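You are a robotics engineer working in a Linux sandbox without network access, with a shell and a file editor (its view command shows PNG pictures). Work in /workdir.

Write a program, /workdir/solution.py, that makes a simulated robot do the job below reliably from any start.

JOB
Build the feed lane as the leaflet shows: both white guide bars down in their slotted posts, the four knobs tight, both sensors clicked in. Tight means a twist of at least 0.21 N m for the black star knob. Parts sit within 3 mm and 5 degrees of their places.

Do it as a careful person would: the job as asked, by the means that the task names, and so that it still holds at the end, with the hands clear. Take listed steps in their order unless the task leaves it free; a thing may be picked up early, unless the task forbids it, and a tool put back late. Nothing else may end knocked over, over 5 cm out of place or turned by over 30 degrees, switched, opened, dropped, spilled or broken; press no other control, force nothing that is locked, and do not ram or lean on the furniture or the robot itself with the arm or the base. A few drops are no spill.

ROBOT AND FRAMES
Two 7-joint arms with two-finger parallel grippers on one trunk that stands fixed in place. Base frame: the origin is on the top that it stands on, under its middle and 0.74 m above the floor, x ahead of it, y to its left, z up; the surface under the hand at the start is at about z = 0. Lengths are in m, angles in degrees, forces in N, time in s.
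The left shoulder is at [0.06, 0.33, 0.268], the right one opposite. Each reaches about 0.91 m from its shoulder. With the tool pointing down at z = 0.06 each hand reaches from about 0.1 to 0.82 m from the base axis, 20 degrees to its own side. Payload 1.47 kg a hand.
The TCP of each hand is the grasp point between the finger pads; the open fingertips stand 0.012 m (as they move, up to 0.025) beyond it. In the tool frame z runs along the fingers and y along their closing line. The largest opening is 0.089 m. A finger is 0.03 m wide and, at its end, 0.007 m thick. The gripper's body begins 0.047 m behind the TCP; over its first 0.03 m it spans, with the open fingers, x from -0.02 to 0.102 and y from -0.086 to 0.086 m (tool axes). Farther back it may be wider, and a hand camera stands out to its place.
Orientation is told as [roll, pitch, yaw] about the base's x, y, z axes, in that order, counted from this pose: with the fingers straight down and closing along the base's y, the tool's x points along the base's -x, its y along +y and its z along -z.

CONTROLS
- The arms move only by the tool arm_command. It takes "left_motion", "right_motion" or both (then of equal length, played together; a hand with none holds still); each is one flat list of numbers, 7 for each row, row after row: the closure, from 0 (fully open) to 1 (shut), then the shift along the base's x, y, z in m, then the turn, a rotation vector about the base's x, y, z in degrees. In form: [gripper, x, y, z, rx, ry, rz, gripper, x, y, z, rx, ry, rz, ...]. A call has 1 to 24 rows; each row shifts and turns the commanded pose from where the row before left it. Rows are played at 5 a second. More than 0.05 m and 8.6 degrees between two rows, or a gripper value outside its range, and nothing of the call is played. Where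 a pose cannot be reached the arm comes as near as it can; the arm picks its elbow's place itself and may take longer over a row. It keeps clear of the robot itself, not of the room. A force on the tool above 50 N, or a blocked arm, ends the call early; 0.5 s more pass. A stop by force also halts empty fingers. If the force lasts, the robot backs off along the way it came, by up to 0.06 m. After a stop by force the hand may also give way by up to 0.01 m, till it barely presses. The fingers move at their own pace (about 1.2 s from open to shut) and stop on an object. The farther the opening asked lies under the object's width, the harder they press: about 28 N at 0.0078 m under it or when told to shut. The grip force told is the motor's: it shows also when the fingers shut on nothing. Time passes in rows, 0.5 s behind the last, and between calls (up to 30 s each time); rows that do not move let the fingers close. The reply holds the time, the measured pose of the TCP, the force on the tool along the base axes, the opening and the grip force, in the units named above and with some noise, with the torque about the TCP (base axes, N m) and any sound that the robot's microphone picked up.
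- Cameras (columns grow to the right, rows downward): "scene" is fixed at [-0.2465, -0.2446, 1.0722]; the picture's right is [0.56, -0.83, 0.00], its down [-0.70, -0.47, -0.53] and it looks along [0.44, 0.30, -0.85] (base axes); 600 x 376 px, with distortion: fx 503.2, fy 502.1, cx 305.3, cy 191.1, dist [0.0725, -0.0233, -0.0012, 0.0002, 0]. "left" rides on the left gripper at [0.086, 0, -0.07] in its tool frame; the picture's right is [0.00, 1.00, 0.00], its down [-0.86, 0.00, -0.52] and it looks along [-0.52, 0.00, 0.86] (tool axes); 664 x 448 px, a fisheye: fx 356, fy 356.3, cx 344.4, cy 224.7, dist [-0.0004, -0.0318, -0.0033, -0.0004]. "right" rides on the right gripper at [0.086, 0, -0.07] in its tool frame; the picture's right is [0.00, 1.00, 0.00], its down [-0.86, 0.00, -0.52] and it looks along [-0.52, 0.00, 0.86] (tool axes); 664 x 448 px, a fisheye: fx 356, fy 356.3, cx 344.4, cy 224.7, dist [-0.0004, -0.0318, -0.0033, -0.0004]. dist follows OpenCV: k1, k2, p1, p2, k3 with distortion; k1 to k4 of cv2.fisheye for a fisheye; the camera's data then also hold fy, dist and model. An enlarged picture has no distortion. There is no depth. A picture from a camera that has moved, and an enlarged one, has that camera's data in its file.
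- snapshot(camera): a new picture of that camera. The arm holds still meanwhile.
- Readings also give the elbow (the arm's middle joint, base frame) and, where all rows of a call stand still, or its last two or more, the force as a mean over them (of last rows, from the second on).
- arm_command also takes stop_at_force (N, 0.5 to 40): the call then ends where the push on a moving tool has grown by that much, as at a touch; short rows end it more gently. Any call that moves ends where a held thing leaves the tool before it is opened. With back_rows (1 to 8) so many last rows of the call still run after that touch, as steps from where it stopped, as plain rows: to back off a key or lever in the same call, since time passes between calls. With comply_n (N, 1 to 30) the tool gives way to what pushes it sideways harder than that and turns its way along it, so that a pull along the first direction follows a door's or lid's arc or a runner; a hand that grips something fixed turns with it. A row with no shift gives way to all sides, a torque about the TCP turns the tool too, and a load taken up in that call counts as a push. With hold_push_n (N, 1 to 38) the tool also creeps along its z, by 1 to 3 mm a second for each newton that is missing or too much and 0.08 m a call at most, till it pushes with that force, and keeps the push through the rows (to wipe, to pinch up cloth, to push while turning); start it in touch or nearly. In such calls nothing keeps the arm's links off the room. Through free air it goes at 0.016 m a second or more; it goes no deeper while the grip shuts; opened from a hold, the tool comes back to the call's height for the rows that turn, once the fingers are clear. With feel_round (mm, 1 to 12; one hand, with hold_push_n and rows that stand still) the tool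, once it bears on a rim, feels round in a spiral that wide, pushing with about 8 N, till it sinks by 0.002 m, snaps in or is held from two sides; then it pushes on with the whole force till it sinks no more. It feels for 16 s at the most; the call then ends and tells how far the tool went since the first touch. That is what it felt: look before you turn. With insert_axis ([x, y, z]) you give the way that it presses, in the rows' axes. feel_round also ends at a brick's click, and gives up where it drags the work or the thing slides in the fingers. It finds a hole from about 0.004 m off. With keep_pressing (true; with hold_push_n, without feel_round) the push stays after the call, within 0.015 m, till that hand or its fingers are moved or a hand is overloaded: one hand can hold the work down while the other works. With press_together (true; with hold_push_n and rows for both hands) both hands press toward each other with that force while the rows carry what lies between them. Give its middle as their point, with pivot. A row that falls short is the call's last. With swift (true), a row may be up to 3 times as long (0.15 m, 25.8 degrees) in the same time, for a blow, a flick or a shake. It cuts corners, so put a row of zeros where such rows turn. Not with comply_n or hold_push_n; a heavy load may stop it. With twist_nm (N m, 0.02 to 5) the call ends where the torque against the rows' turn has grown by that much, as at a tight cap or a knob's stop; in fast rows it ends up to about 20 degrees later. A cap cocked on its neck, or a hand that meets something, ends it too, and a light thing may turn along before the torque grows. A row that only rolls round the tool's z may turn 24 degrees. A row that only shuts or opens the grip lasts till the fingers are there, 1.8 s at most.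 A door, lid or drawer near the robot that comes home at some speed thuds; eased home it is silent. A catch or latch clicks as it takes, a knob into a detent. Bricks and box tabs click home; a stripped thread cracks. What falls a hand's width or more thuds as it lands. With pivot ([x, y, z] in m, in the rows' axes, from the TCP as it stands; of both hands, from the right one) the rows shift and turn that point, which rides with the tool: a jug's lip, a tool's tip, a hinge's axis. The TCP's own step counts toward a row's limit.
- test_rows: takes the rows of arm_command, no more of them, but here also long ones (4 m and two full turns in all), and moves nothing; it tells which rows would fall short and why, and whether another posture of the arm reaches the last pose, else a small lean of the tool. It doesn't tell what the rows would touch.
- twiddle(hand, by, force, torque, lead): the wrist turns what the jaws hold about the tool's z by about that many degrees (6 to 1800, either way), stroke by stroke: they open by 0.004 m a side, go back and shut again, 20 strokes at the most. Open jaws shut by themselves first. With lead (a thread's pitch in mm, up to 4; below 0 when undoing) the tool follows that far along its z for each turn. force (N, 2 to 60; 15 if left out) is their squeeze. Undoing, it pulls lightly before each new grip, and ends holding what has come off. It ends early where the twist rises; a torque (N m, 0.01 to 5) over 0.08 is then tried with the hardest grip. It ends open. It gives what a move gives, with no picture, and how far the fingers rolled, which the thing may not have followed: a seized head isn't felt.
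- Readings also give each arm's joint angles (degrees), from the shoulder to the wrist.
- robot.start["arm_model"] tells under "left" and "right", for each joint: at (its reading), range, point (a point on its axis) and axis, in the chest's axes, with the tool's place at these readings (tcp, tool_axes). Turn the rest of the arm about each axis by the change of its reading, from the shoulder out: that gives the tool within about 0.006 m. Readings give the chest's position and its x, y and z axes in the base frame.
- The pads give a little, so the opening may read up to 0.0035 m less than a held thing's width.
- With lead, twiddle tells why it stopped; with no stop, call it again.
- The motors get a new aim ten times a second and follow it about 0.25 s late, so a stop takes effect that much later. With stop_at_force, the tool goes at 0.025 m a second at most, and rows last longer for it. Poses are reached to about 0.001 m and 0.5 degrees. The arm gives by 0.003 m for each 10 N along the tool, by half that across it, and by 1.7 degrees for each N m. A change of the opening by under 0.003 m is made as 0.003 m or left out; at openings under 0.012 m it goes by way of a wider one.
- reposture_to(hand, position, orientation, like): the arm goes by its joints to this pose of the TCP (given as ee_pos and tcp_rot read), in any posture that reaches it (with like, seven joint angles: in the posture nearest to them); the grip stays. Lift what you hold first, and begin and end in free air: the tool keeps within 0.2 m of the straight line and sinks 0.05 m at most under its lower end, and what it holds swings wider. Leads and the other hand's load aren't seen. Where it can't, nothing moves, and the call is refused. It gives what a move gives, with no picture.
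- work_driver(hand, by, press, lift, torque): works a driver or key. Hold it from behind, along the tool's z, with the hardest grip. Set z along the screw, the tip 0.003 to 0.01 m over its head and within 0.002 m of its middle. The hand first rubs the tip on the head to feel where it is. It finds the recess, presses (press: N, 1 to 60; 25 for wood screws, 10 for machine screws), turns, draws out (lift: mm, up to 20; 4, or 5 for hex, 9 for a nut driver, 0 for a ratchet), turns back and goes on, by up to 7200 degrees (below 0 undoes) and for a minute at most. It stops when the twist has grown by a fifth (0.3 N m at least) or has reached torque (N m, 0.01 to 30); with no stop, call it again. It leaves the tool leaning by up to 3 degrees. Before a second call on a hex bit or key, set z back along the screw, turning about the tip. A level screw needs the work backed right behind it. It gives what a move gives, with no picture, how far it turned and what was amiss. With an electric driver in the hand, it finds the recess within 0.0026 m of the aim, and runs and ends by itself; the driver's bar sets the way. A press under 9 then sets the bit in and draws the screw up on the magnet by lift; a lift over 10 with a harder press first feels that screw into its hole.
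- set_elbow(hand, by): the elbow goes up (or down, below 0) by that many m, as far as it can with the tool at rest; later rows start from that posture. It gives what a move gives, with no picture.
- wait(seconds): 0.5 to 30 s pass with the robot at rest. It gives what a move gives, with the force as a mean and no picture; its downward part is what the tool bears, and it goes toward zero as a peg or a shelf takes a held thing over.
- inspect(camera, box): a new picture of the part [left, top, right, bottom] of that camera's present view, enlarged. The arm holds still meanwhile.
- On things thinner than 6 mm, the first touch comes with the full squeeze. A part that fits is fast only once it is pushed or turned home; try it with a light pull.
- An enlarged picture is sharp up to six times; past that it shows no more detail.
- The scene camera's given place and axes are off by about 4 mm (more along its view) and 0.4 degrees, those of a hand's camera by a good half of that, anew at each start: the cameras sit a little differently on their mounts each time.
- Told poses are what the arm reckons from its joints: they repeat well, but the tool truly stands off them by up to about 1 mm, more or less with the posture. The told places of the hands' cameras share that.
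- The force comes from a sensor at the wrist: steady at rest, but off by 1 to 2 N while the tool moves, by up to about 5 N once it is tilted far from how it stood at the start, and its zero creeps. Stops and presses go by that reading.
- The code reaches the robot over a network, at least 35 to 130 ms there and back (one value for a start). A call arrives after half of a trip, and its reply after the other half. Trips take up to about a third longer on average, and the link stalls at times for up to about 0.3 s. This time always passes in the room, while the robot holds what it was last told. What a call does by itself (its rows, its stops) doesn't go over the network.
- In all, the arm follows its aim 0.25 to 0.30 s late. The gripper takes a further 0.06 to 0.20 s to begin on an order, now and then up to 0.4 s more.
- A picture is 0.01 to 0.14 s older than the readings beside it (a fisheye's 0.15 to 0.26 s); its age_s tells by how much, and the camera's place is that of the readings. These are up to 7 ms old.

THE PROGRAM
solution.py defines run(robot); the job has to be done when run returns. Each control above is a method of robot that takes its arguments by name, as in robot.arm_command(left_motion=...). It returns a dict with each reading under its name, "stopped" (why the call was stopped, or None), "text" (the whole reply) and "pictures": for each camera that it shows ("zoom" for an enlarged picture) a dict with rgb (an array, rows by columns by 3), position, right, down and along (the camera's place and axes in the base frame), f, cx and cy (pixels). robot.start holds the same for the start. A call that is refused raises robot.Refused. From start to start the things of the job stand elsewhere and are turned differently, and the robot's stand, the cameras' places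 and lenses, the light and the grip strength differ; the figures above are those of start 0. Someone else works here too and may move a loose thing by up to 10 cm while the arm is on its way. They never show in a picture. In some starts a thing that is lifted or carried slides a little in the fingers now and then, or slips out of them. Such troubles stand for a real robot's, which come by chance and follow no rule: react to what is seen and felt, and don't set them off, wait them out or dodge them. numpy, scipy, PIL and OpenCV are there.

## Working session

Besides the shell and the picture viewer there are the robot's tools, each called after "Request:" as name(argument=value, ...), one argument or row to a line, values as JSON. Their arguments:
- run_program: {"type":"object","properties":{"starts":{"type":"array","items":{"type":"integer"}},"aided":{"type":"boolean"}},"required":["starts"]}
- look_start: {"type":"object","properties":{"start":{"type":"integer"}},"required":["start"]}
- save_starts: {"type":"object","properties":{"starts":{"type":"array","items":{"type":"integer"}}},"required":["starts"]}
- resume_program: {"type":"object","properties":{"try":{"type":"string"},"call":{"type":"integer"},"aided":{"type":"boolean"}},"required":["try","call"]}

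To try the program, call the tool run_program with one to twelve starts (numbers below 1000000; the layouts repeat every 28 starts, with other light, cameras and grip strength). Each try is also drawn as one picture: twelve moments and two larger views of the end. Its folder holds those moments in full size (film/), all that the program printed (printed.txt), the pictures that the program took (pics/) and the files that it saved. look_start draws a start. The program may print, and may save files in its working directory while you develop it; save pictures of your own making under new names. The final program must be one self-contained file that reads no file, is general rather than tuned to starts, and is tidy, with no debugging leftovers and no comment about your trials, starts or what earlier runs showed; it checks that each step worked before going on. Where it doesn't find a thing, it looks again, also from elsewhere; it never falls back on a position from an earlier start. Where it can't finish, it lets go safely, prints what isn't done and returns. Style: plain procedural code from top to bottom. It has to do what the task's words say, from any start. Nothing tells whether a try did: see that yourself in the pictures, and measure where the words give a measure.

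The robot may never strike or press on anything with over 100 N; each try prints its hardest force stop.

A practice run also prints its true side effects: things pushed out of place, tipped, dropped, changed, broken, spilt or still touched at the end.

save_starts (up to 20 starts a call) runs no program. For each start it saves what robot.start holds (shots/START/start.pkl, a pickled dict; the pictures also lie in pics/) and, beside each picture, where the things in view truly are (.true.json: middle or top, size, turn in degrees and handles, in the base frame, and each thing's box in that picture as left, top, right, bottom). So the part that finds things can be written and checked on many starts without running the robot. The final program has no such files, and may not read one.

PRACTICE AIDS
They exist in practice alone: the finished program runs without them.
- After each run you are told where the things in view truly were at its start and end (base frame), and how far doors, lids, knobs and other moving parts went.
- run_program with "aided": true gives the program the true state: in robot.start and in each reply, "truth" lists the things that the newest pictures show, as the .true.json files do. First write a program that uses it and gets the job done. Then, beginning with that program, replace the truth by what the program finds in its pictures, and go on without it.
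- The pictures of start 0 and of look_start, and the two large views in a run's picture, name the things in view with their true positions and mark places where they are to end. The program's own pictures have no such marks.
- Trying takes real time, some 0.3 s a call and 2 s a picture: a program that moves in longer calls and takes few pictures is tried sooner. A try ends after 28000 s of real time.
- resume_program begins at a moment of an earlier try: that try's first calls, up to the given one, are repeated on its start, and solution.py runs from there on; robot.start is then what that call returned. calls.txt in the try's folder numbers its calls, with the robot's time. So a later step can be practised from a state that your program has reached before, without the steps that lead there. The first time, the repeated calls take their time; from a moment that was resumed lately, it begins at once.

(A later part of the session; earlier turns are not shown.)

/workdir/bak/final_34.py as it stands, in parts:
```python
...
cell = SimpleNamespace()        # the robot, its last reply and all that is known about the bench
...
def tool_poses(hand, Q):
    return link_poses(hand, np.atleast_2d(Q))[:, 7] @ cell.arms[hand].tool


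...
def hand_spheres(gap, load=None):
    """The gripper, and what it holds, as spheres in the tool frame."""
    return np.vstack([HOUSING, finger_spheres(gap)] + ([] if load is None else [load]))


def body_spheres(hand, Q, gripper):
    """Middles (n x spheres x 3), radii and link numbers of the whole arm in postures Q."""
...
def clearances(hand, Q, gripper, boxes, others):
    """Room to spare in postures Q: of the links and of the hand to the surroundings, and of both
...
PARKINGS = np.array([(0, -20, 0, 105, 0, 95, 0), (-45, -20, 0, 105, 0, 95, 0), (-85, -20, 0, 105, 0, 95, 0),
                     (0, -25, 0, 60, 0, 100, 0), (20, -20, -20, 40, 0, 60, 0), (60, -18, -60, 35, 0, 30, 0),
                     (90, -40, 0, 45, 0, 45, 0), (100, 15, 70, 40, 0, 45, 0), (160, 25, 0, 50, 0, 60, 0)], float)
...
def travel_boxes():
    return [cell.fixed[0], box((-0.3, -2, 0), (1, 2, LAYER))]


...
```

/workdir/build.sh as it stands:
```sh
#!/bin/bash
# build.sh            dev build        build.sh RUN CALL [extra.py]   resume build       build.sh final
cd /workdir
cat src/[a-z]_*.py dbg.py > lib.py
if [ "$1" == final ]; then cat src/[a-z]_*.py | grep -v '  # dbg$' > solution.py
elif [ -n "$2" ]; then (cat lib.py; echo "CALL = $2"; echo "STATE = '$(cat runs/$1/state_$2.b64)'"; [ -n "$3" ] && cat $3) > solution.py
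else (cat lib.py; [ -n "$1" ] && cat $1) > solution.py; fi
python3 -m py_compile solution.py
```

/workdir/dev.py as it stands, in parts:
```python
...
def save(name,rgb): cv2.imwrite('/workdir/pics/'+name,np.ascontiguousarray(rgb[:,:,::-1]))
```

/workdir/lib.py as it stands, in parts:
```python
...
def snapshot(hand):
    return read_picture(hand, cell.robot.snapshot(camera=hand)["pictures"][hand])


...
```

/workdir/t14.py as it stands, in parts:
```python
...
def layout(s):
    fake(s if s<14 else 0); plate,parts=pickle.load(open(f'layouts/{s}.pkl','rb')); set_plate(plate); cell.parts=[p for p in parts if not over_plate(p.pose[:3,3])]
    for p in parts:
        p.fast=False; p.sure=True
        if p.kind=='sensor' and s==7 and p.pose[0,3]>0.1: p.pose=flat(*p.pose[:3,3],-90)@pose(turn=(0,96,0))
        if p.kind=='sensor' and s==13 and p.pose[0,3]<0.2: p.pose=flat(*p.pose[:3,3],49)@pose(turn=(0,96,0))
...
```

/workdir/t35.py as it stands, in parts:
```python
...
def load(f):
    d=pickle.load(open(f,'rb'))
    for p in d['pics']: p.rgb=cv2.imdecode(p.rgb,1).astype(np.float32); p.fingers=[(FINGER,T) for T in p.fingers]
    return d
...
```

View /workdir/runs/035_start163/film.png

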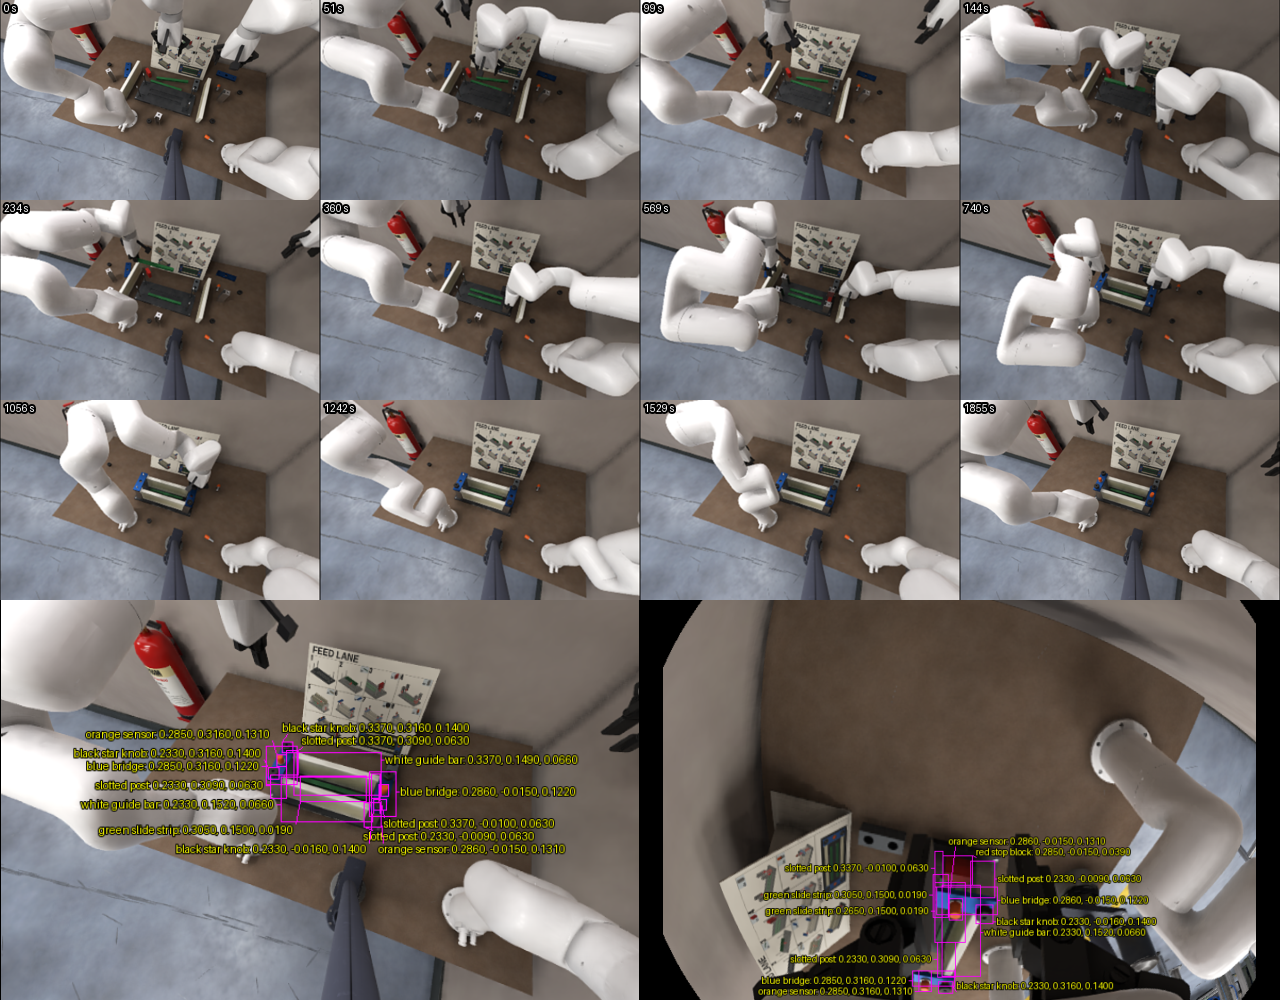

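```bash
cd /workdir; cat src/b_arm.py; sed -n 110,299p src/c_move.py
```

```text
# ------------------------------------------------------------------ the robot's shape

# Capsules (link, end, end, radius) with all joints at zero; x, inward, z from the shoulder.
ARM_CAPSULES = [
    (0, (0.019, 0, -0.215), (0.017, 0, -0.188), 0.0553),
    (0, (0, 0, -0.265), (0, 0, -0.11), 0.0584),
    (0, (0, 0, -0.11), (0, 0, 0), 0.05),
    (2, (0, 0.03, 0), (0, 0.076, 0), 0.048),
    (2, (0, 0.076, 0), (0, 0.076, 0.105), 0.048),
    (2, (0, 0.076, 0.105), (0, 0, 0.11), 0.047),
    (2, (0, 0, 0.11), (0, 0, 0.19), 0.046),
    (3, (0, 0, 0.19), (0.025, 0.028, 0.27), 0.045),
    (3, (0.0525, 0.028, 0.293), (0.0525, -0.03, 0.293), 0.044),
    (4, (0.0525, -0.075, 0.293), (-0.025, -0.072, 0.375), 0.042),
    (4, (-0.025, -0.072, 0.375), (-0.025, 0, 0.38), 0.042),
    (4, (-0.025, 0, 0.38), (-0.025, 0, 0.48), 0.041),
    (5, (-0.025, 0, 0.48), (-0.025, -0.06, 0.56), 0.034),
    (5, (-0.025, -0.06, 0.59), (-0.025, -0.055, 0.6355), 0.036),
    (6, (-0.025, 0, 0.6355), (-0.101, 0, 0.66), 0.041),
    (6, (-0.101, 0, 0.645), (-0.101, 0, 0.725), 0.040)]
# The camera mast between the arms, in the base frame.
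MAST_CAPSULES = [((0, 0, 0), (0, 0, 0.02), 0.054), ((0, 0, 0.05), (0, 0, 0.08), 0.036),
                 *(((0.02, y, 0.102), (0.064, y, 0.102), 0.012) for y in (-0.017, 0, 0.017)),
                 ((-0.085, 0, 0.105), (0, 0, 0.102), 0.033), ((0, 0, 0.12), (-0.16, 0, 0.73), 0.022),
                 ((-0.16, 0, 0.73), (-0.16, 0, 0.85), 0.022), ((-0.13, -0.04, 0.84), (-0.13, 0.04, 0.84), 0.055)]
# The gripper's housing and camera as spheres (x, y, z, radius) in the tool frame.
HOUSING = np.array([(0, 0, -0.128, 0.041), (0, 0.016, -0.097, 0.035), (0, -0.016, -0.097, 0.035),
                    *((x, y, -0.063, 0.016) for x in (-0.005, 0.013) for y in (-0.035, -0.012, 0.012, 0.035)),
                    (-0.038, 0, -0.105, 0.025), (0.06, 0, -0.105, 0.013), (0.089, 0, -0.077, 0.021)])
FULL_GAP = 0.0888
PAIRS_APART = {0: 4, 2: 5, 3: 6, 4: 7}      # link: the first later link that can meet it


def beads(a, b, radius):
    points = np.linspace(a, b, int(np.ceil(norm(np.subtract(a, b)) / (0.8 * radius))) + 1)
    return np.c_[points, np.full(len(points), radius)]


def tip_reach(gap):
    """How far the fingertips stand beyond the TCP; the fingers swing on 55 mm links."""
    return np.sqrt(0.055 ** 2 - (gap / 2 - 0.009) ** 2) - 0.0302


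def finger_spheres(gap):
    tip = tip_reach(gap)
    rows = [(x, r, back, r) for back, r, xs in ((0.0035, 0.0035, (-0.012, -0.004, 0.004, 0.012)),
                                                (0.011, 0.0066, (-0.009, 0, 0.009)),
                                                (0.019, 0.007, (-0.009, 0, 0.009)),
                                                (0.031, 0.0095, (-0.007, 0.007)),
                                                (0.045, 0.013, (-0.004, 0.004))) for x in xs]
    rows = [(x, gap / 2 + out, tip - back, r) for x, out, back, r in rows + [(0, 0.025, 0.0615, 0.01)]]
    swing = np.arcsin((gap / 2 - 0.009) / 0.055) + 0.35         # of the outer link, whose elbow stands out
    rows += [(0, 0.037 + length * np.sin(swing), length * np.cos(swing) - 0.091, 0.01) for length in (0.03, 0.0465)]
    return np.array([(x, side * y, z, r) for x, y, z, r in rows for side in (-1, 1)])


def build_arm(hand):
    """Joint axes, tool and body spheres of one arm, with all joints turned back to zero."""
    told = cell.robot.start["arm_model"][hand]
    chest = np.array(cell.robot.start["chest position"])
    T, points, axes = np.eye(4), [], []
    for point, axis, angle in zip(told["point"] + chest, unit(np.array(told["axis"])), told["at"]):
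        points.append(carry(T, point))
        axes.append(T[:3, :3] @ axis)
        T = T @ pose(point, -angle * axis) @ pose(-point)
    tool = pose(told["tcp"] + chest)
    tool[:3, :3] = Rotation.from_matrix(np.array(told["tool_axes"]).T).as_matrix()
    mirror = np.array([1, -np.sign(points[0][1]), 1])
    groups = [(link, beads(points[0] + mirror * a, points[0] + mirror * b, r)) for link, a, b, r in ARM_CAPSULES]
    return SimpleNamespace(points=np.array(points), axes=np.array(axes), tool=T @ tool,
                           limits=np.array(told["range"], float), spheres=np.vstack([s for _, s in groups]),
                           links=np.concatenate([[link] * len(s) for link, s in groups]))


def link_poses(hand, Q):
    """How each link has moved from its zero place, for postures Q (n x 7, degrees)."""
    arm, a = cell.arms[hand], np.radians(Q)[..., None, None]
    K = np.cross(np.eye(3), arm.axes[:, None])
    steps = np.tile(np.eye(4), (len(Q), 8, 1, 1))
    R = np.eye(3) + np.sin(a) * K + (1 - np.cos(a)) * (K @ K)
    steps[:, 1:, :3, :3] = R
    steps[:, 1:, :3, 3] = arm.points - (R @ arm.points[..., None])[..., 0]
    for k in range(2, 8):
        steps[:, k] = steps[:, k - 1] @ steps[:, k]
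    return steps


def tool_poses(hand, Q):
    return link_poses(hand, np.atleast_2d(Q))[:, 7] @ cell.arms[hand].tool


def step_toward(hand, Q, T, damping):
    """One least-norm step of postures Q toward tool pose T, and the error before it."""
    arm, links = cell.arms[hand], link_poses(hand, Q)
    tool = links[:, 7] @ arm.tool
    axes = (links[:, :7, :3, :3] @ arm.axes[..., None])[..., 0]
    points = (links[:, :7, :3, :3] @ arm.points[..., None])[..., 0] + links[:, :7, :3, 3]
    J = np.concatenate([np.cross(axes, tool[:, None, :3, 3] - points), 0.3 * axes], axis=2)
    error = np.c_[T[:3, 3] - tool[:, :3, 3],
                  0.3 * Rotation.from_matrix(T[:3, :3] @ tool[:, :3, :3].transpose(0, 2, 1)).as_rotvec()]
    pull = np.linalg.solve(J.transpose(0, 2, 1) @ J + damping ** 2 * np.eye(6), error[..., None])
    step = np.degrees((J @ pull)[..., 0])
    return step / np.maximum(1, np.abs(step).max(axis=1, keepdims=True) / 25), norm(error, axis=1)


def postures_for(hand, T, count):
    """Postures that reach tool pose T: from the present one and from scattered ones."""
    arm = cell.arms[hand]
    low, high = arm.limits[:, 0] + 5, arm.limits[:, 1] - 5
    reach = T[:3, 3] - arm.points[0]
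    facing = np.degrees(np.arctan2(reach[1], reach[0])) * arm.axes[0, 2]
    Q = np.array([facing, -10, 0, 115, 0, 70, 0]) + cell.rng.normal(size=(count, 7)) * (35, 30, 35, 25, 25, 25, 90)
    Q[count // 2:] = cell.rng.uniform((-175, -100, -175, 60, -175, -60, -175), (175, 60, 175, 175, 175, 120, 175),
                                      (count - count // 2, 7))
    Q[0] = joints(hand)
    for damping in [0.05] * 16 + [0.01] * 14:
        step, error = step_toward(hand, Q, T, damping)
        Q += step
        Q[:, ::2] = (Q[:, ::2] + 180) % 360 - 180
        Q[:, 1::2] = np.clip(Q[:, 1::2], low[1::2], high[1::2])
    return Q[(error < 5e-4) & (Q >= low).all(axis=1) & (Q <= high).all(axis=1) & (Q[:, 3] > 30)]


def follow(hand, Q, poses):
    """The postures that the arm takes along straight moves through the poses (steps x n x 7),
    and for which of the starting postures Q that goes smoothly."""
    limits = cell.arms[hand].limits
    way, smooth = [Q], np.ones(len(Q), bool)
    for A, B in zip(poses, poses[1:]):
        for T in between(A, B, 0.012, 6):
            before = Q
            for _ in range(2):
                step, error = step_toward(hand, Q, T, 0.004)
                Q = Q + step
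            smooth &= (error < 0.002) & (np.abs(Q - before).max(axis=1) < 14) & (Q[:, 3] > 29)
            smooth &= ((Q > limits[:, 0] + 3) & (Q < limits[:, 1] - 3)).all(axis=1)
            way.append(Q)
    return np.array(way), smooth


def hand_spheres(gap, load=None):
    """The gripper, and what it holds, as spheres in the tool frame."""
    return np.vstack([HOUSING, finger_spheres(gap)] + ([] if load is None else [load]))


def body_spheres(hand, Q, gripper):
    """Middles (n x spheres x 3), radii and link numbers of the whole arm in postures Q."""
    arm, links = cell.arms[hand], link_poses(hand, Q)
    local = np.vstack([arm.spheres[:, :3], carry(arm.tool, gripper[:, :3])])
    owner = np.r_[arm.links, np.full(len(gripper), 7)]
    middles = np.empty((len(Q), len(local), 3))
    for k in np.unique(owner):
        middles[:, owner == k] = local[owner == k] @ links[:, k, :3, :3].transpose(0, 2, 1) + links[:, k, None, :3, 3]
    return middles, np.r_[arm.spheres[:, 3], gripper[:, 3]], owner


def present_spheres(hand, loaded=True):
    gripper = present_gripper(hand) if loaded else hand_spheres(finger_gap(hand))
    middles, radii, owner = body_spheres(hand, joints(hand)[None], gripper)
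    return np.c_[middles[0], radii], owner


def sphere_gap(A, ra, B, rb):
    squared = (A ** 2).sum(-1)[..., :, None] + (B ** 2).sum(-1)[..., None, :] - 2 * A @ np.swapaxes(B, -1, -2)
    return (np.sqrt(np.maximum(squared, 0)) - ra[:, None] - rb).min(axis=(-1, -2))


def box_gaps(points, boxes):
    """Signed distance from each point to the nearest of the boxes, each a (pose, half sizes)."""
    gaps = np.full(points.shape[:-1], 1.0)
    for T, half in boxes:
        near = np.abs(points[..., 2] - T[2, 3]) < np.abs(T[2, :3]) @ half + 0.12
        if near.any():
            d = np.abs((points[near] - T[:3, 3]) @ T[:3, :3]) - half
            gaps[near] = np.minimum(gaps[near], norm(np.maximum(d, 0), axis=-1) + np.minimum(d.max(axis=-1), 0))
    return gaps


def room_gaps(points, boxes):
    """Distance to the walls, the bench top and the boxes."""
    return np.minimum.reduce([cell.wall_x - points[..., 0], points[..., 1] - cell.wall_y, points[..., 2],
                              box_gaps(points, boxes)])


def clearances(hand, Q, gripper, boxes, others):
    """Room to spare in postures Q: of the links and of the hand to the surroundings, and of both
    to the robot itself. `others` are the spheres of the mast and the other arm."""
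    middles, radii, owner = body_spheres(hand, Q, gripper)
    free = room_gaps(middles, boxes) - radii
    moving = owner > 0
    own = [sphere_gap(middles[:, moving], radii[moving], others[:, :3], others[:, 3])]
    for link, later in PAIRS_APART.items():
        own.append(sphere_gap(middles[:, owner == link], radii[owner == link],
                              middles[:, owner >= later], radii[owner >= later]))
    return free[:, moving & (owner < 7)].min(axis=1), free[:, owner == 7].min(axis=1), np.min(own, axis=0)
def set_gap(hand, gap):
    cell.closure[hand] = float(np.clip(1 - gap / FULL_GAP, 0, 1))
    play(hand, still(hand))


def other_spheres(hand, movable=False):
    """The mast and the other arm; of an arm that may yet make way, only its column."""
    spheres, owner = present_spheres(other(hand))
    spheres[:, 3] += 0.005
    return np.vstack([cell.mast, spheres[owner == 0] if movable else spheres])


def awkwardness(Q):
    return (np.maximum(np.maximum(EASY[:, 0] - Q, Q - EASY[:, 1]), 0) / EASY[:, 2]).sum(axis=-1)


def ways_along(hand, Q, move, others, slack=0.0):
    """The clear ways (n x steps x 7) through a move's poses that begin at postures Q, and the cost of each."""
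    gripper = hand_spheres(move.gap)
    ways, smooth = follow(hand, Q, move.poses)
    ways = ways[:, smooth].transpose(1, 0, 2)
    if not len(ways):
        return ways, np.zeros(0)
    links, _, own = (c.reshape(len(ways), -1).min(axis=1)
                     for c in clearances(hand, ways.reshape(-1, 7), gripper, move.boxes, others))
    cost = awkwardness(ways).max(axis=1) + 40 * np.maximum(0.06 - links, 0) + 12 * np.maximum(1 - own / 0.045, 0) ** 2
    clear = (links > LINK_ROOM - slack) & (own > SELF_ROOM - slack / 2)
    return ways[clear], np.maximum(cost, 2 * cost - 5)[clear]


def plan_route(hand, move, near=None):
    """The best postures for a move: straight stretches through its poses with the fingers at its gap,
    clear of its boxes. None if there are none."""
    gripper, others = hand_spheres(move.gap), other_spheres(hand, movable=True)
    middles = np.array([carry(T, gripper[:, :3]) for T in move.poses])
    if (room_gaps(middles, move.boxes) - gripper[:, 3]).min() < 0.0005 or wrist_reach(hand, move).max() > 0.72:
        return None
    Q = postures_for(hand, move.poses[0], 48)
    if len(Q):
        links, _, own = clearances(hand, Q, gripper, move.boxes, others)
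        Q = Q[(links > LINK_ROOM) & (own > SELF_ROOM)]
    ways, costs = ways_along(hand, Q, move, others) if len(Q) else ((), ())
    if not len(ways):
        return None
    effort = np.abs(ways[:, 0] - (joints(hand) if near is None else near)) @ (1, 1, 1, 1, 1.5, 1, 0.3) / 150
    best = np.argmin(costs + effort + np.abs(ways[:, 0, [2, 4]]).sum(axis=1) / 150)
    return SimpleNamespace(hand=hand, move=move, way=ways[best], cost=costs[best])


def wrist_reach(hand, move):
    return norm([carry(T, (0, 0, -0.247)) - cell.arms[hand].points[0] for T in move.poses], axis=1)


def joint_line(a, b):
    return np.linspace(a, b, int(np.abs((b - a) * (1, 1, 1, 1, 0.7, 0.7, 0.5)).max() / 2.5) + 2)


def plan_travel(hand, goal, detour):
    """A clear way by the joints to posture `goal`: straight, else by two trees that grow together."""
    start, gripper, boxes, others = joints(hand), present_gripper(hand), travel_boxes(), other_spheres(hand)
    ends = np.array([start, goal])
    at_ends = np.array(clearances(hand, ends, gripper, boxes, others)) - 0.003
    wanted = np.array([[LINK_ROOM + 0.008], [TRAVEL_ROOM], [SELF_ROOM + 0.017]])
    if at_ends[2, 1] < 0:
        raise Refusal("the robot is in its own way")
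    slant = np.degrees(np.arccos(np.clip(-tool_poses(hand, ends)[:, 2, 2], -1, 1))).max()
    most_slant = slant + 50 if cell.held[hand] else 181

    def clear(Q):
        from_ends = np.abs(Q[:, None] - ends).max(axis=2)
        needed = np.minimum(wanted, (at_ends[:, None] + 0.001 * from_ends).min(axis=2))
        upright = -tool_poses(hand, Q)[:, 2, 2] > np.cos(np.radians(min(most_slant, 180))) - 1e-6
        return (np.array(clearances(hand, Q, gripper, boxes, others)) >= needed).all(axis=0) & upright

    def grow(tree, target):
        nearest = min(range(len(tree)), key=lambda k: norm((tree[k][0] - target)[:6]))
        line = joint_line(tree[nearest][0], target)
        good = int(np.cumprod(clear(line)).sum())
        if good == len(line) or good > 4:
            tree.append((line[-1] if good == len(line) else line[good - 3], nearest))
        return good == len(line)

    def branch(tree):
        k, way = len(tree) - 1, []
        while k is not None:
            way.append(tree[k][0])
            k = tree[k][1]
        return way

    trees, limits = ([(start, None)], [(goal, None)]), cell.arms[hand].limits - (-6, 6)
    limits[3, 0] = 32
    for _ in range(40 if detour else 1):
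        corners = [np.clip((start + goal) / 2 + cell.rng.normal(size=7) * 25, *limits.T)] * detour + [goal]
        if all(clear(joint_line(a, b)).all() for a, b in zip([start] + corners, corners)):
            return corners
    for attempt in range(700):
        a, b = trees[attempt % 2], trees[1 - attempt % 2]
        sample = start + cell.rng.uniform() * (goal - start) + cell.rng.normal(size=7) * min(12 + attempt / 3, 70)
        size = len(a)
        grow(a, np.clip(sample, *limits.T))
        if len(a) > size and grow(b, a[-1][0]):
            way = branch(trees[0])[::-1] + branch(trees[1])[1:]
            break
    else:
        raise Refusal("no clear way for the arm")
    for _ in range(2):
        points = np.vstack([way[0]] + [np.linspace(p, q, 5)[1:] for p, q in zip(way, way[1:])])
        k, way = 0, [points[0]]
        while k < len(points) - 1:
            k = next(j for j in range(len(points) - 1, k, -1)
                     if j == k + 1 or clear(joint_line(points[k], points[j])).all())
            way.append(points[k])
        way.reverse()
    return way[1:]


def reposture(hand, posture):
    T = tool_poses(hand, posture)[0]
    angles = Rotation.from_matrix(T[:3, :3] @ DOWN[:3, :3].T).as_euler("xyz", degrees=True)
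    stopped = call("reposture_to", hand=hand, position=T[:3, 3].tolist(), orientation=angles.tolist(),
                   like=posture.tolist())
    cell.aim[hand] = tcp(hand) if stopped else T
    if stopped:
        raise Trouble(stopped)


def go_by_joints(hand, corners, stride):
    """Follows a planned way in short legs, for as long as the arm keeps to it."""
    for corner in corners:
        start = joints(hand)
        legs = int(np.abs((corner - start) * (1, 1, 1, 1, 0.7, 0.7, 0.35)).max() / stride) + 1
        for posture in np.linspace(start, corner, legs + 1)[1:]:
            before = joints(hand)  # dbg
            try:
                reposture(hand, posture)
            except Refusal:
                log("REFUSED", hand, joints(hand), posture, joints(other(hand)))  # dbg
                return
            if posture_error(hand, posture) > 0.04:
                log("STRAYED", hand, before, posture, joints(hand), posture_error(hand, posture))  # dbg
                return


def travel(hand, goal, good_enough):
    """Takes the tool to where a posture has it, until the posture that the arm ends in is good enough.
    Where the robot does not follow the plan, it goes by other ways and in shorter legs."""
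    for attempt in range(5):
        go_by_joints(hand, plan_travel(hand, goal, detour=attempt > 1), 25 if attempt else 50)
        distance, angle = apart(tcp(hand), tool_poses(hand, goal)[0])
        if distance < 0.005 and angle < 3 and good_enough():
            return
        log("again", hand, goal, joints(hand), distance, angle)  # dbg
    raise Refusal("the arm did not take the planned posture")


def posture_error(hand, posture):
    """How far any part of the arm is from where that posture would have it."""
    middles = body_spheres(hand, np.array([joints(hand), posture]), HOUSING)[0]
    return norm(middles[0] - middles[1], axis=1).max()


def make_way(hand, way, sight):
    """Parks the other arm if it stands near the postures that this one is about to take, or in its sight."""
    idle, gripper = other(hand), present_gripper(hand)
    middles, radii, owner = body_spheres(hand, np.vstack([joint_line(joints(hand), way[0])[::3], way[::2]]), gripper)
    swept, radii = middles[:, owner > 0].reshape(-1, 3), np.tile(radii[owner > 0], len(middles))
    swept, radii = np.vstack([swept, sight[:, :3]]), np.r_[radii, sight[:, 3] - 0.04]
    Q = np.vstack([joints(idle), PARKINGS])
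    Q[:, 6] = Q[0, 6]
    parked, sizes, owner = body_spheres(idle, Q, present_gripper(idle))
    room = np.array([sphere_gap(p[owner > 0], sizes[owner > 0], swept, radii) for p in parked])
    cost = np.abs(Q - Q[0]).sum(axis=1) / 200 - 100 * np.minimum(room, 0.06)
    spare = np.min(clearances(idle, Q[1:], present_gripper(idle), travel_boxes(), other_spheres(idle)), axis=0)
    for posture in [Q[k] for k in np.argsort(cost) if cost[k] < cost[0] and spare[k - 1] > 0.028][:3]:
        with suppress(Refusal):
            travel(idle, posture, lambda: posture_error(idle, posture) < 0.08)
            return


def go_to(route, sight=np.zeros((0, 4))):
    """Brings the arm to the beginning of a route, in a posture from which it can follow it."""
    hand = route.hand
    cell.trying = hand, route.move.tool
    if not cell.held[hand] and finger_gap(hand) > route.move.gap + 0.003:
        set_gap(hand, route.move.gap)
    make_way(hand, route.way, sight)
    travel(hand, route.way[0],
           lambda: len(ways_along(hand, joints(hand)[None], route.move, other_spheres(hand), 0.006)[0]))
    if not passable(hand, route.move.poses[1:]):
        raise Trouble("the arm cannot make the planned move")
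```

```bash
cd /workdir; grep -n "upper arm\|blocked" runs/023_start19/log.txt runs/032_start100/log.txt runs/022_start0/log.txt runs/018_start2/log.txt runs/017_start0/log.txt | cut -c1-260; sed -n 1,25p src/c_move.py; sed -n 205,251p src/f_find.py; grep -c STRAYED runs/03[0-2]*/log.txt | tr '\n' ' '
cat > solution.py <<'EOF'
import numpy as np
def run(robot):
    s = robot.start
    for k in s:
        if k not in ("pictures", "arm_model"): print(k, s[k])
    robot.snapshot(camera="scene")
    robot.snapshot(camera="left")
    robot.snapshot(camera="right")
EOF
```

```text
runs/023_start19/log.txt:58:[193 292s]    <arm_command stopped: stopped in row 2 (right hand): the arm was blocked (forearm on something outside); the commanded pose is now the measured one>
runs/023_start19/log.txt:59:[193 296s] SHORT [ 22.6 -52.4 -10.4 180.1  10.3  47.8 -79.4] [ 1.14 -7.27 25.18] [ 0.2 -0.4 -7.2] {'nt on something, up to 188 N': '', 'of base, trunk or arm so far': '160 N', 'stops so far': 1, 'topped in row 2 (right hand)': 'the 
runs/023_start19/log.txt:60:[193 296s] Trouble: stopped in row 2 (right hand): the arm was blocked (forearm on something outside); the commanded pose is now the measured one.
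runs/023_start19/log.txt:77:[256 402s]    <arm_command stopped: stopped in row 3 (left hand): the arm was blocked (forearm on something outside); the commanded pose is now the measured one>
runs/023_start19/log.txt:78:[256 404s] SHORT [ 112.5 -111.6  -58.8  178.6  -62.9  102.4   19.7] [ 5.06  3.06 26.73] [ 1.  -1.8 -3.9] {'oached as far as the arm can': 'row 2 (row 2: joint 2, 4 at its end (1 is at the shoulder); short by 0.005 m and 2.0 degrees)
runs/023_start19/log.txt:79:[256 404s] Trouble: stopped in row 3 (left hand): the arm was blocked (forearm on something outside); the commanded pose is now the measured one.
runs/032_start100/log.txt:495:[1825 2459s]    <reposture_to stopped: stopped (right hand): the arm was blocked; the commanded pose is now the measured one>
runs/022_start0/log.txt:1:[3 4s]    <reposture_to stopped: stopped (right hand): the arm was blocked (forearm on something outside); the commanded pose is now the measured one>
runs/022_start0/log.txt:2:[3 6s] -60 stopped (right hand): the arm was blocked (forearm on something outside); the commanded pose is now the measured one
runs/022_start0/log.txt:3:[4 6s]    <reposture_to stopped: stopped (right hand): the arm was blocked (forearm on something outside); the commanded pose is now the measured one>
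runs/022_start0/log.txt:4:[4 7s] -30 stopped (right hand): the arm was blocked (forearm on something outside); the commanded pose is now the measured one
runs/022_start0/log.txt:5:[5 7s]    <reposture_to stopped: stopped (right hand): the arm was blocked (forearm on something outside); the commanded pose is now the measured one>
runs/022_start0/log.txt:6:[5 8s] -15 stopped (right hand): the arm was blocked (forearm on something outside); the commanded pose is now the measured one
runs/022_start0/log.txt:7:[6 8s]    <reposture_to stopped: stopped (right hand): the arm was blocked (forearm on something outside); the commanded pose is now the measured one>
runs/022_start0/log.txt:8:[6 9s] 0 stopped (right hand): the arm was blocked (forearm on something outside); the commanded pose is now the measured one
runs/022_start0/log.txt:9:[7 9s]    <reposture_to stopped: stopped (right hand): the arm was blocked (forearm on something outside); the commanded pose is now the measured one>
runs/022_start0/log.txt:10:[7 10s] 15 stopped (right hand): the arm was blocked (forearm on something outside); the commanded pose is now the measured one
runs/022_start0/log.txt:12:[23 18s]    <reposture_to stopped: stopped (right hand): the arm was blocked (forearm on something outside); the commanded pose is now the measured one>
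runs/022_start0/log.txt:13:[23 21s] 60 stopped (right hand): the arm was blocked (forearm on something outside); the commanded pose is now the measured one
runs/018_start2/log.txt:259:[569 1041s] twiddle the arm was blocked (arm near the robot's body); the commanded pose is now the measured one [ 5.14  0.06 -9.65] [ -1.9 -86.4 -13.3 176.5 -12.4  90.   85.8] {'stops so far': 1, 'fingers rolled': 270.0, 'strokes': 
runs/018_start2/log.txt:264:[581 1122s] twiddle the arm was blocked (arm near the robot's body); the commanded pose is now the measured one [ 2.74 -0.34 -0.35] [-36.4 -86.8  14.9 174.7  15.2  92.7  65.9] {'stops so far': 2, 'fingers rolled': 30.0, 'strokes': 1
runs/018_start2/log.txt:267:[586 1126s] Trouble: the knob is not tight yet (the arm was blocked (arm near the robot's body); the commanded pose is now the measured one).
runs/017_start0/log.txt:179:[418 753s]   pressed 10 {'feel_round': 4} stopped in row 2 (left hand): the arm was blocked (arm near the robot' [-0.74 -4.17 -0.17] {'oached as far as the arm can': "row 2 (row 2: the arm would meet the robot's body; short by 0.0 m


# ------------------------------------------------------------------ moving

LINK_ROOM, SELF_ROOM, TRAVEL_ROOM = 0.018, 0.012, 0.02
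# For each joint: the range in which the arm works easily, and how many degrees outside it count as one unit of cost.
EASY = np.array([(-130, 130, 15), (-55, 55, 12), (-90, 90, 60), (35, 162, 6),
                 (-80, 80, 30), (20, 120, 12), (-160, 160, 10)])
PARKINGS = np.array([(0, -20, 0, 105, 0, 95, 0), (-45, -20, 0, 105, 0, 95, 0), (-85, -20, 0, 105, 0, 95, 0),
                     (0, -25, 0, 60, 0, 100, 0), (20, -20, -20, 40, 0, 60, 0), (60, -18, -60, 35, 0, 30, 0),
                     (90, -40, 0, 45, 0, 45, 0), (100, 15, 70, 40, 0, 45, 0), (160, 25, 0, 50, 0, 60, 0)], float)


class Trouble(Exception):
    """A step did not go as planned."""


class Refusal(Trouble):
    """A move could not be made, but nothing was touched."""


class Impasse(Exception):
    """The job cannot go on."""


def box(low, high):
    return pose(np.add(low, high) / 2), np.subtract(high, low) / 2


def find_plate():
    """Finds the base plate, and from it the bench, the walls and the leaflet's stand."""
    for x, y in ((0.27, 0.0), (0.3, 0.15), (0.3, -0.15), (0.2, 0.0), (0.35, 0.3), (0.35, -0.3)):
        picture = view_from_above(np.array([x, y, 0]), 0.5)
        for found in suggestions(picture, "plate", []) if picture else ():
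            fit = refit(PLATE, max(found, key=lambda f: f[0])[1], [picture], [], (0.004, 0.004, 0.002, 0.3, 0.3, 2), 60)
            if fit.support > 0.25:
                set_plate(fit.pose)
                return
    raise Trouble("the base plate was not found")


def set_plate(T):
    x, y = T[:2, 3]
    cell.plate = flat(x, y, 0, np.degrees(np.arctan(T[1, 0] / T[0, 0])))
    cell.bench = np.array([(x - 0.37, y - 0.65), (x + 0.43, y + 0.65)])
    cell.wall_x, cell.wall_y = x + 0.445, y - 0.695
    cell.leaflet = pose((x + 0.227, y, 0), (0, 29.5, 0)) @ pose((0.07, 0, 0.158))
    cell.fixed = [(cell.leaflet, LEAFLET.half), (raised(cell.plate, PLATE_TOP / 2), PLATE.half * (1, 1, 0.5))]
    cell.fixed += [(cell.plate @ pose((*c, STUD_TOP / 2)), np.array([0.004, 0.004, STUD_TOP / 2])) for c in STUDS]


def solve_mount(pictures):
    """How the camera truly sits on its mount, and where the plate is, from pictures of the plate
    that were taken with the hand turned different ways."""
    def expected(values, picture):
        return picture.pose @ inv(pose(values[:3], values[3:6])) @ inv(picture.pose) @ \
            nudged(cell.plate, (*values[6:8], 0), (0, 0, values[8]))

    def misfit(values):
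        errors = [values[:3] / 0.003, values[3:6] / 0.25]
        for picture, T in fits:
            below, E = picture.pose[:3, 3] * (1, 1, 0), expected(values, picture)
            errors += [(carry(E @ inv(T), below) - below) / 0.0003, turn_between(T, E) / 0.06]
        return np.concatenate(errors)

    values = np.zeros(9)
    for spread, tries in ((0.003, 80), (0.001, 30)):
        fits = [refit(PLATE, expected(values, p), [p], [], [spread] * 3 + [100 * spread] * 3, tries) for p in pictures]
        fits = [(p, fit.pose) for p, fit in zip(pictures, fits)
                if fit.support > max(0.4, 0.8 * max(f.support for f in fits))]
        values = least_squares(misfit, values, loss="soft_l1", x_scale=[0.001] * 3 + [0.1] * 3 + [0.001, 0.001, 0.1]).x
    return pose(values[:3], values[3:6]), nudged(cell.plate, (*values[6:8], 0), (0, 0, values[8])), len(fits)
runs/030_start33/log.txt:1 runs/030_start42/log.txt:0 runs/030_start46/log.txt:0 runs/030_start48/log.txt:0 runs/030_start50/log.txt:0 runs/030_start52/log.txt:0 runs/030_start54/log.txt:0 runs/030_start64/log.txt:0 runs/030_start65/log.txt:0 runs/030_start72/log.txt:0 runs/030_start84/log.txt:0 runs/030_start97/log.txt:0 runs/031_start46/log.txt:0 runs/031_start54/log.txt:0 runs/031_start65/log.txt:0 runs/031_start97/log.txt:0 runs/032_start100/log.txt:0 runs/032_start101/log.txt:0 runs/032_start102/log.txt:0 runs/032_start103/log.txt:1 runs/032_start104/log.txt:0 runs/032_start105/log.txt:1 runs/032_start112/log.txt:0 runs/032_start114/log.txt:1 runs/032_start116/log.txt:2 runs/032_start118/log.txt:2 runs/032_start120/log.txt:0 runs/032_start122/log.txt:0 
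```

Request:
resume_program(
  try="035_start163",
  call=596,
)

```text
start 163: the program ran to its end; ended at 1183 s after 3 calls; force stops 0; side effects: pressed on wallx- with the arm or base; picture: runs/036_start163/film.png
truly, at the start (base frame, m): green slide strip middle [0.379, 0.176, 0.008], turned -91.0 degrees; white guide bar middle [0.315, 0.414, 0.05], turned -1.0 degrees; blue bridge middle [0.42, 0.506, 0.006], turned -69.0 degrees; green slide strip middle [0.443, 0.148, 0.008], turned -80.0 degrees; white guide bar middle [0.328, -0.101, 0.05], turned 0.0 degrees; blue bridge middle [0.608, -0.225, 0.006], turned -8.0 degrees; slotted post middle [0.172, 0.484, 0.052], turned -3.0 degrees; slotted post middle [0.303, 0.564, 0.052], turned 52.0 degrees; slotted post middle [0.11, 0.132, 0.052], turned -6.0 degrees; slotted post middle [0.394, -0.214, 0.052], turned -94.0 degrees; red stop block middle [0.432, 0.332, 0.028], turned 139.0 degrees; orange sensor middle [0.105, -0.189, 0.013], turned 72.0 degrees; orange sensor middle [0.476, -0.184, 0.013], turned -7.0 degrees; black star knob middle [0.085, 0.19, 0.012], turned 109.0 degrees; black star knob middle [0.413, 0.66, 0.012], turned 16.0 degrees; black star knob middle [0.485, -0.328, 0.012], turned -44.0 degrees
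truly, at the end (base frame, m): green slide strip middle [0.305, 0.15, 0.019], turned -90.0 degrees; white guide bar middle [0.337, 0.149, 0.066], turned -90.0 degrees; blue bridge middle [0.285, 0.316, 0.122], turned -89.0 degrees; green slide strip middle [0.265, 0.15, 0.019], turned -90.0 degrees; white guide bar middle [0.233, 0.152, 0.066], turned 90.0 degrees; blue bridge middle [0.286, -0.015, 0.122], turned -90.0 degrees; slotted post middle [0.233, 0.309, 0.063], turned 90.0 degrees; slotted post middle [0.337, 0.309, 0.063], turned 89.0 degrees; slotted post middle [0.337, -0.01, 0.063], turned -90.0 degrees; slotted post middle [0.233, -0.009, 0.063], turned -90.0 degrees; red stop block middle [0.285, -0.015, 0.039], turned 90.0 degrees; orange sensor middle [0.105, -0.189, 0.013], turned 72.0 degrees; orange sensor middle [0.476, -0.184, 0.013], turned -7.0 degrees; black star knob middle [0.085, 0.19, 0.012], turned 109.0 degrees; black star knob middle [0.413, 0.66, 0.012], turned 16.0 degrees; black star knob middle [0.233, -0.016, 0.14], turned -72.0 degrees
stopped stopped (right hand): the arm was blocked (upper arm on something outside); the commanded pose is now the measured one
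text clock: 1182.4
left_ee_pos: [0.0606, 0.3826, 1.0909]
left_tcp_rot: [177.3, 49.9, -93.3]
left_wrist_force: [-0.1, -1.0, 0.6]
left_torque: [-0.06, 0.08, -0.04]
left_finger_gap: 0.0416
left_finger_force: 0.0
left_joint angles: [88.5, -40.3, -0.8, 46.0, 2.6, 44.3, 1.2]
left_elbow: [0.0571, 0.4791, 0.5251]
right_ee_pos: [0.0007, -0.1663, 0.6889]
right_tcp_rot: [-16.8, 41.9, -70.0]
right_wrist_force: [-0.7, 0.7, 0.6]
right_torque: [-0.1, -0.07, -0.01]
right_finger_gap: 0.0416
right_finger_force: 0.0
right_joint angles: [134.5, -51.8, -8.9, 86.7, -1.2, 100.5, 8.9]
right_elbow: [0.2049, -0.466, 0.4898]
the right upper arm leant on something, up to 212 N
chest position: [-0.0001, 0.0001, 0.268]
chest axes: [[1.0, 0.0, 0.0], [0.0, 1.0, 0.0], [0.0, 0.0, 1.0]]
head pan, tilt: [19.2, 64.2]
hardest press of base, trunk or arm so far: 152 N
stops so far: 1
stopped (right hand): the arm was blocked (upper arm on something outside); the commanded pose is now the measured one
clock 1182.4
left_ee_pos [0.0606, 0.3826, 1.0909]
left_tcp_rot [177.3, 49.9, -93.3]
left_wrist_force [-0.1, -1.0, 0.6]
left_torque [-0.06, 0.08, -0.04]
left_finger_gap 0.0416
left_finger_force 0.0
left_joint angles [88.5, -40.3, -0.8, 46.0, 2.6, 44.3, 1.2]
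left_elbow [0.0571, 0.4791, 0.5251]
right_ee_pos [0.0007, -0.1663, 0.6889]
right_tcp_rot [-16.8, 41.9, -70.0]
right_wrist_force [-0.7, 0.7, 0.6]
right_torque [-0.1, -0.07, -0.01]
right_finger_gap 0.0416
right_finger_force 0.0
right_joint angles [134.5, -51.8, -8.9, 86.7, -1.2, 100.5, 8.9]
right_elbow [0.2049, -0.466, 0.4898]
the right upper arm leant on something, up to 212 N 
chest position [-0.0001, 0.0001, 0.268]
chest axes [[1.0, 0.0, 0.0], [0.0, 1.0, 0.0], [0.0, 0.0, 1.0]]
head pan, tilt [19.2, 64.2]
hardest press of base, trunk or arm so far 152 N
stops so far 1
stopped (right hand) the arm was blocked (upper arm on something outside); the commanded pose is now the measured one
```

```bash
cd /workdir; ./build.sh final; cmp solution.py bak/final_34.py
cat > t96.py <<'EOF'
from t14 import *
layout(23)
print(cell.plate[:3,3],cell.wall_y,cell.wall_x)
Q=np.array([[134.5, -51.8, -8.9, 86.7, -1.2, 100.5, 8.9]])
m,r,o=body_spheres('right',Q,hand_spheres(.04))
print(tool_poses('right',Q)[0][:3,3])
for k in range(8):
    if (o==k).any():
        i=np.argmin(np.where(o==k,m[0,:,1]-r,9)); print(k,(m[0,i,1]-r[i]).round(4),m[0,i].round(3),r[i])
print(clearances('right',Q,hand_spheres(.04),travel_boxes(),cell.mast))
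for P in PARKINGS: print(P,[c.round(3) for c in clearances('right',P[None],hand_spheres(.04),travel_boxes(),cell.mast)])
EOF
OMP_NUM_THREADS=1 python3 t96.py; ls runs/036_start163 runs/036_start163/pics; grep -h STRAYED runs/03[0-2]*/log.txt | cut -c1-260
```

```text
[0.285 0.149 0.   ] -0.5455386033276953 0.7300357829850856
[ 0.001 -0.166  0.689]
0 -0.3883 [ 0.06  -0.33   0.003] 0.0584
2 -0.49 [ 0.064 -0.442  0.333] 0.048
3 -0.5301 [ 0.179 -0.485  0.458] 0.045
4 -0.5089 [ 0.224 -0.467  0.605] 0.042
5 -0.4498 [ 0.196 -0.416  0.686] 0.034
6 -0.3773 [ 0.151 -0.336  0.812] 0.041
7 -0.2713 [ 0.064 -0.23   0.78 ] 0.041
(array([0.015]), array([0.274]), array([0.106]))
[  0. -20.   0. 105.   0.  95.   0.] [array([0.06]), array([0.144]), array([0.166])]
[-45. -20.   0. 105.   0.  95.   0.] [array([-0.08]), array([-0.123]), array([0.166])]
[-85. -20.   0. 105.   0.  95.   0.] [array([-0.183]), array([-0.252]), array([0.166])]
[  0. -25.   0.  60.   0. 100.   0.] [array([0.06]), array([0.144]), array([0.157])]
[ 20. -20. -20.  40.   0.  60.   0.] [array([0.05]), array([0.061]), array([0.198])]
[ 60. -18. -60.  35.   0.  30.   0.] [array([-0.043]), array([-0.066]), array([0.214])]
[ 90. -40.   0.  45.   0.  45.   0.] [array([-0.061]), array([0.021]), array([0.213])]
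[100.  15.  70.  40.   0.  45.   0.] [array([0.06]), array([0.39]), array([-0.027])]
[160.  25.   0.  50.   0.  60.   0.] [array([0.06]), array([0.379]), array([0.119])]
runs/036_start163:
calls.txt
film
film.png
pics
printed.txt
solution.py

runs/036_start163/pics:
655_scene.json
655_scene.png
656_left.json
656_left.png
657_right.json
657_right.png
[683 1177s] STRAYED right [102.8 -47.3  26.2 119.9   6.1  66.4  26.1] [123.39 -68.41  -3.08  95.98  14.22  75.55  36.5 ] [ 68.9 -57.8 -19.1  90.9  64.  105.5   7.4] 0.229
[1647 2392s] STRAYED right [160.2 -14.6 -12.1  42.7 -21.2  42.9 107.8] [166.23 -53.44 -28.71  34.38 -44.28  27.28  99.81] [152.  -44.8 -55.8  37.9  13.   22.3  78.3] 0.088
[58 91s] STRAYED right [147.6 -53.5  -2.8 121.5  39.2  94.6 -87.4] [151.48 -42.08 -46.83  92.94  15.87 111.84 -58.15] [139.1 -33.8 -45.5  92.1  23.2 115.3 -67.2] 0.054
[261 395s] STRAYED left [104.9 -11.    1.2  43.4 -15.8 126.3 167.9] [107.88 -37.19  50.99  43.83  48.46 105.71 169.  ] [  15.   -24.2  -71.5   40.7  -89.2  121.5 -152.8] 0.253
[2175 4663s] STRAYED right [ 40.3 -58.1   3.8 157.7  43.7  35.6 -61.4] [ 30.43 -76.84   4.33 153.45  54.77  33.71 -62.36] [  93.5  -64.    -6.7  132.   126.2  -42.2 -149.2] 0.3
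[2178 4670s] STRAYED right [  93.7  -64.1   -6.6  131.8  126.3  -42.6 -149.4] [ 80.68 -40.33  -5.75 134.21  62.35   8.65 -87.81] [ 45.8 -41.5  14.  131.6  85.1  28.9 -98.8] 0.113
[171 247s] STRAYED left [109.4 -18.  -43.6  64.9  74.4  49.3  62.3] [138.6  -53.2  -67.3   74.97 109.74  29.16  58.51] [131.  -33.8 -85.6  78.1 126.8  46.5  69. ] 0.096
[371 532s] STRAYED left [124.7  -2.7  10.   32.5   7.3 145.5 -37.2] [ 73.26  -1.86  18.93  32.83  11.21 155.16 -37.94] [103.9  -2.1  -8.8  33.4   9.4 154.7 -36.3] 0.041
```

```bash
cd /workdir; cat dbg.py | head -60; python3 - <<'EOF'
import pickle
c=pickle.load(open('runs/032_start100/calls.pkl','rb')); print(type(c),len(c)); 
for x in c:
    if 'reposture' in str(x)[:60]: print(str(x)[:900]); break
from PIL import Image
a=[Image.open(f'runs/036_start163/pics/{n}.png').convert('RGB') for n in ('655_scene','656_left','657_right')]
M=Image.new('RGB',(1328,376+448)); M.paste(a[0],(0,0)); M.paste(a[1],(0,376)); M.paste(a[2],(664,376)); M.save('/tmp/m.png')
EOF
```

```text
# ---- dev harness
import pickle, zlib, base64, traceback
np.set_printoptions(precision=3, suppress=True, linewidth=200)
import builtins, time
DEV = SimpleNamespace(n=0, pics=[], t0=time.time(), keep=True, said=[], file=None, cap=1500)
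def log(*a):
    if DEV.file is None: DEV.file = open('log.txt', 'w')
    builtins.print(f"[{DEV.n} {cell.reply.get('clock', 0):.0f}s]", *[np.round(x, 2 if np.abs(x).max() > 1.5 else 3) if isinstance(x, (float, np.ndarray, np.floating)) else x for x in a], flush=True, file=DEV.file)
def dev_print(text):
    log(text); DEV.said.append(f'{DEV.n}:{text}')
def keep(pictures, tag, kind, T):
    if not DEV.keep: return
    out = []
    for p in pictures:
        q = SimpleNamespace(**vars(p)); q.rgb = cv2.imencode('.png', p.rgb.astype(np.uint8))[1]; q.slopes = q.colours = None; q.fingers = [F for _, F in p.fingers]; out.append(q)
    pickle.dump(dict(pics=out, tag=tag, kind=kind, T=T, parts=[dict(kind=p.kind, pose=place_of(p), seat=p.seat, held=held_by(p)) for p in cell.parts], plate=cell.plate), open(f'k_{DEV.n:04d}_{tag}.pkl', 'wb'))
def extras():
    r = cell.reply
    return {k[-28:]: v for k, v in r.items() if not k.startswith(('left_', 'right_', 'chest', 'head')) and 'allow' not in k and k not in ('clock', 'stopped', 'text', 'pictures', 'truth')} or ''
def checkpoint():
    st = {k: v for k, v in vars(cell).items() if k not in ('robot', 'reply', 'lens')}
    st['lens'] = {h: SimpleNamespace(**{**vars(l), 'rgb': np.zeros(l.rgb.shape[:2], np.uint8), 'fingers': [], 'slopes': None, 'colours': None}) for h, l in cell.lens.items()}
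    open(f'state_{DEV.n}.b64', 'wb').write(base64.b64encode(zlib.compress(pickle.dumps(st))))
    log('checkpoint')
class Counted:
    def __init__(self, robot): self.r = robot; self.start = robot.start; self.Refused = robot.Refused
    def __getattr__(self, name):
        f = getattr(self.r, name)
        def g(**k):
            DEV.n += 1
            if DEV.n > DEV.cap: raise SystemError('cap')
            r = f(**k)
            if r.get('stopped') and not {'stop_at_force', 'feel_round', 'torque'} & set(k): log(f'   <{name} stopped: {r["stopped"]}>')
            if name != 'twiddle' and r.get('heard'): log('   <heard', r['heard'], '>')
            DEV.pics.append((DEV.n, name, k, {a: b for a, b in r.items() if a not in ('pictures', 'truth', 'text')}))
            return r
        return g
real_run = run
def run(robot):
    robot = Counted(robot); globals()['print'] = dev_print
    try:
        if 'STATE' in globals():
            vars(cell).update(pickle.loads(zlib.decompress(base64.b64decode(STATE)))); cell.robot, cell.reply, DEV.n = robot, robot.start, CALL; vars(cell).setdefault('lost_at', None); vars(cell).setdefault('lost', {}); vars(cell).setdefault('heard', ''); vars(cell).setdefault('camera_place', {h: np.array([.086, 0, -.07]) for h in HANDS}); cell.arms = {h: build_arm2(h) for h in HANDS}
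            resumed()
        else:
            real_run(robot)
    except Exception:
        log(traceback.format_exc(limit=-6)); DEV.said.append(traceback.format_exc(limit=-2)[-400:])
    log('end', round(time.time() - DEV.t0), 's real', round(time.process_time()), 's cpu')
    pickle.dump(DEV.pics, open('calls.pkl', 'wb'))
    builtins.print(len(DEV.said), 'said;', DEV.n, 'calls;', ' | '.join(t[:70] for t in DEV.said[:-1])[:300], DEV.said[-1:])
def resumed():
    build()

def build_arm2(hand):
    arm = cell.arms[hand]; mirror = np.array([1, -np.sign(arm.points[0][1]), 1])
    groups = [(link, beads(arm.points[0] + mirror * a, arm.points[0] + mirror * b, r)) for link, a, b, r in ARM_CAPSULES]
    arm.spheres, arm.links = np.vstack([s for _, s in groups]), np.concatenate([[link] * len(s) for link, s in groups])
<class 'list'> 1825
(1, 'reposture_to', {'hand': 'right', 'position': [0.256, 1.1102230246251565e-16, 0.43000000000000016], 'orientation': [-1.918775324910912e-14, 1.2722218725854067e-14, -3.137972487440316e-16], 'like': [54.80618577403334, -15.045887297178833, 3.595196983057832, 99.11679557128805, 0.9339396713900214, 95.89616424278617, -121.62436342077335]}, {'stopped': None, 'clock': 2.0, 'left_ee_pos': [0.3851, 0.2562, 0.4028], 'left_tcp_rot': [0.0, 0.0, 0.1], 'left_wrist_force': [0.0, 0.0, -0.1], 'left_torque': [-0.01, 0.0, 0.0], 'left_finger_gap': 0.0889, 'left_finger_force': 0.1, 'left_joint angles': [76.9, -39.6, -39.5, 111.4, -24.3, 100.1, -140.0], 'left_elbow': [0.057, 0.4889, 0.5199], 'right_ee_pos': [0.2562, -0.0001, 0.4299], 'right_tcp_rot': [0.1, 0.0, 0.0], 'right_wrist_force': [0.1, 0.1, 0.0], 'right_torque': [-0.02, 0.01, 0.01], 'right_finger_gap': 0.0889, 'right_finger_force': 0.1, 'right_jo
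```

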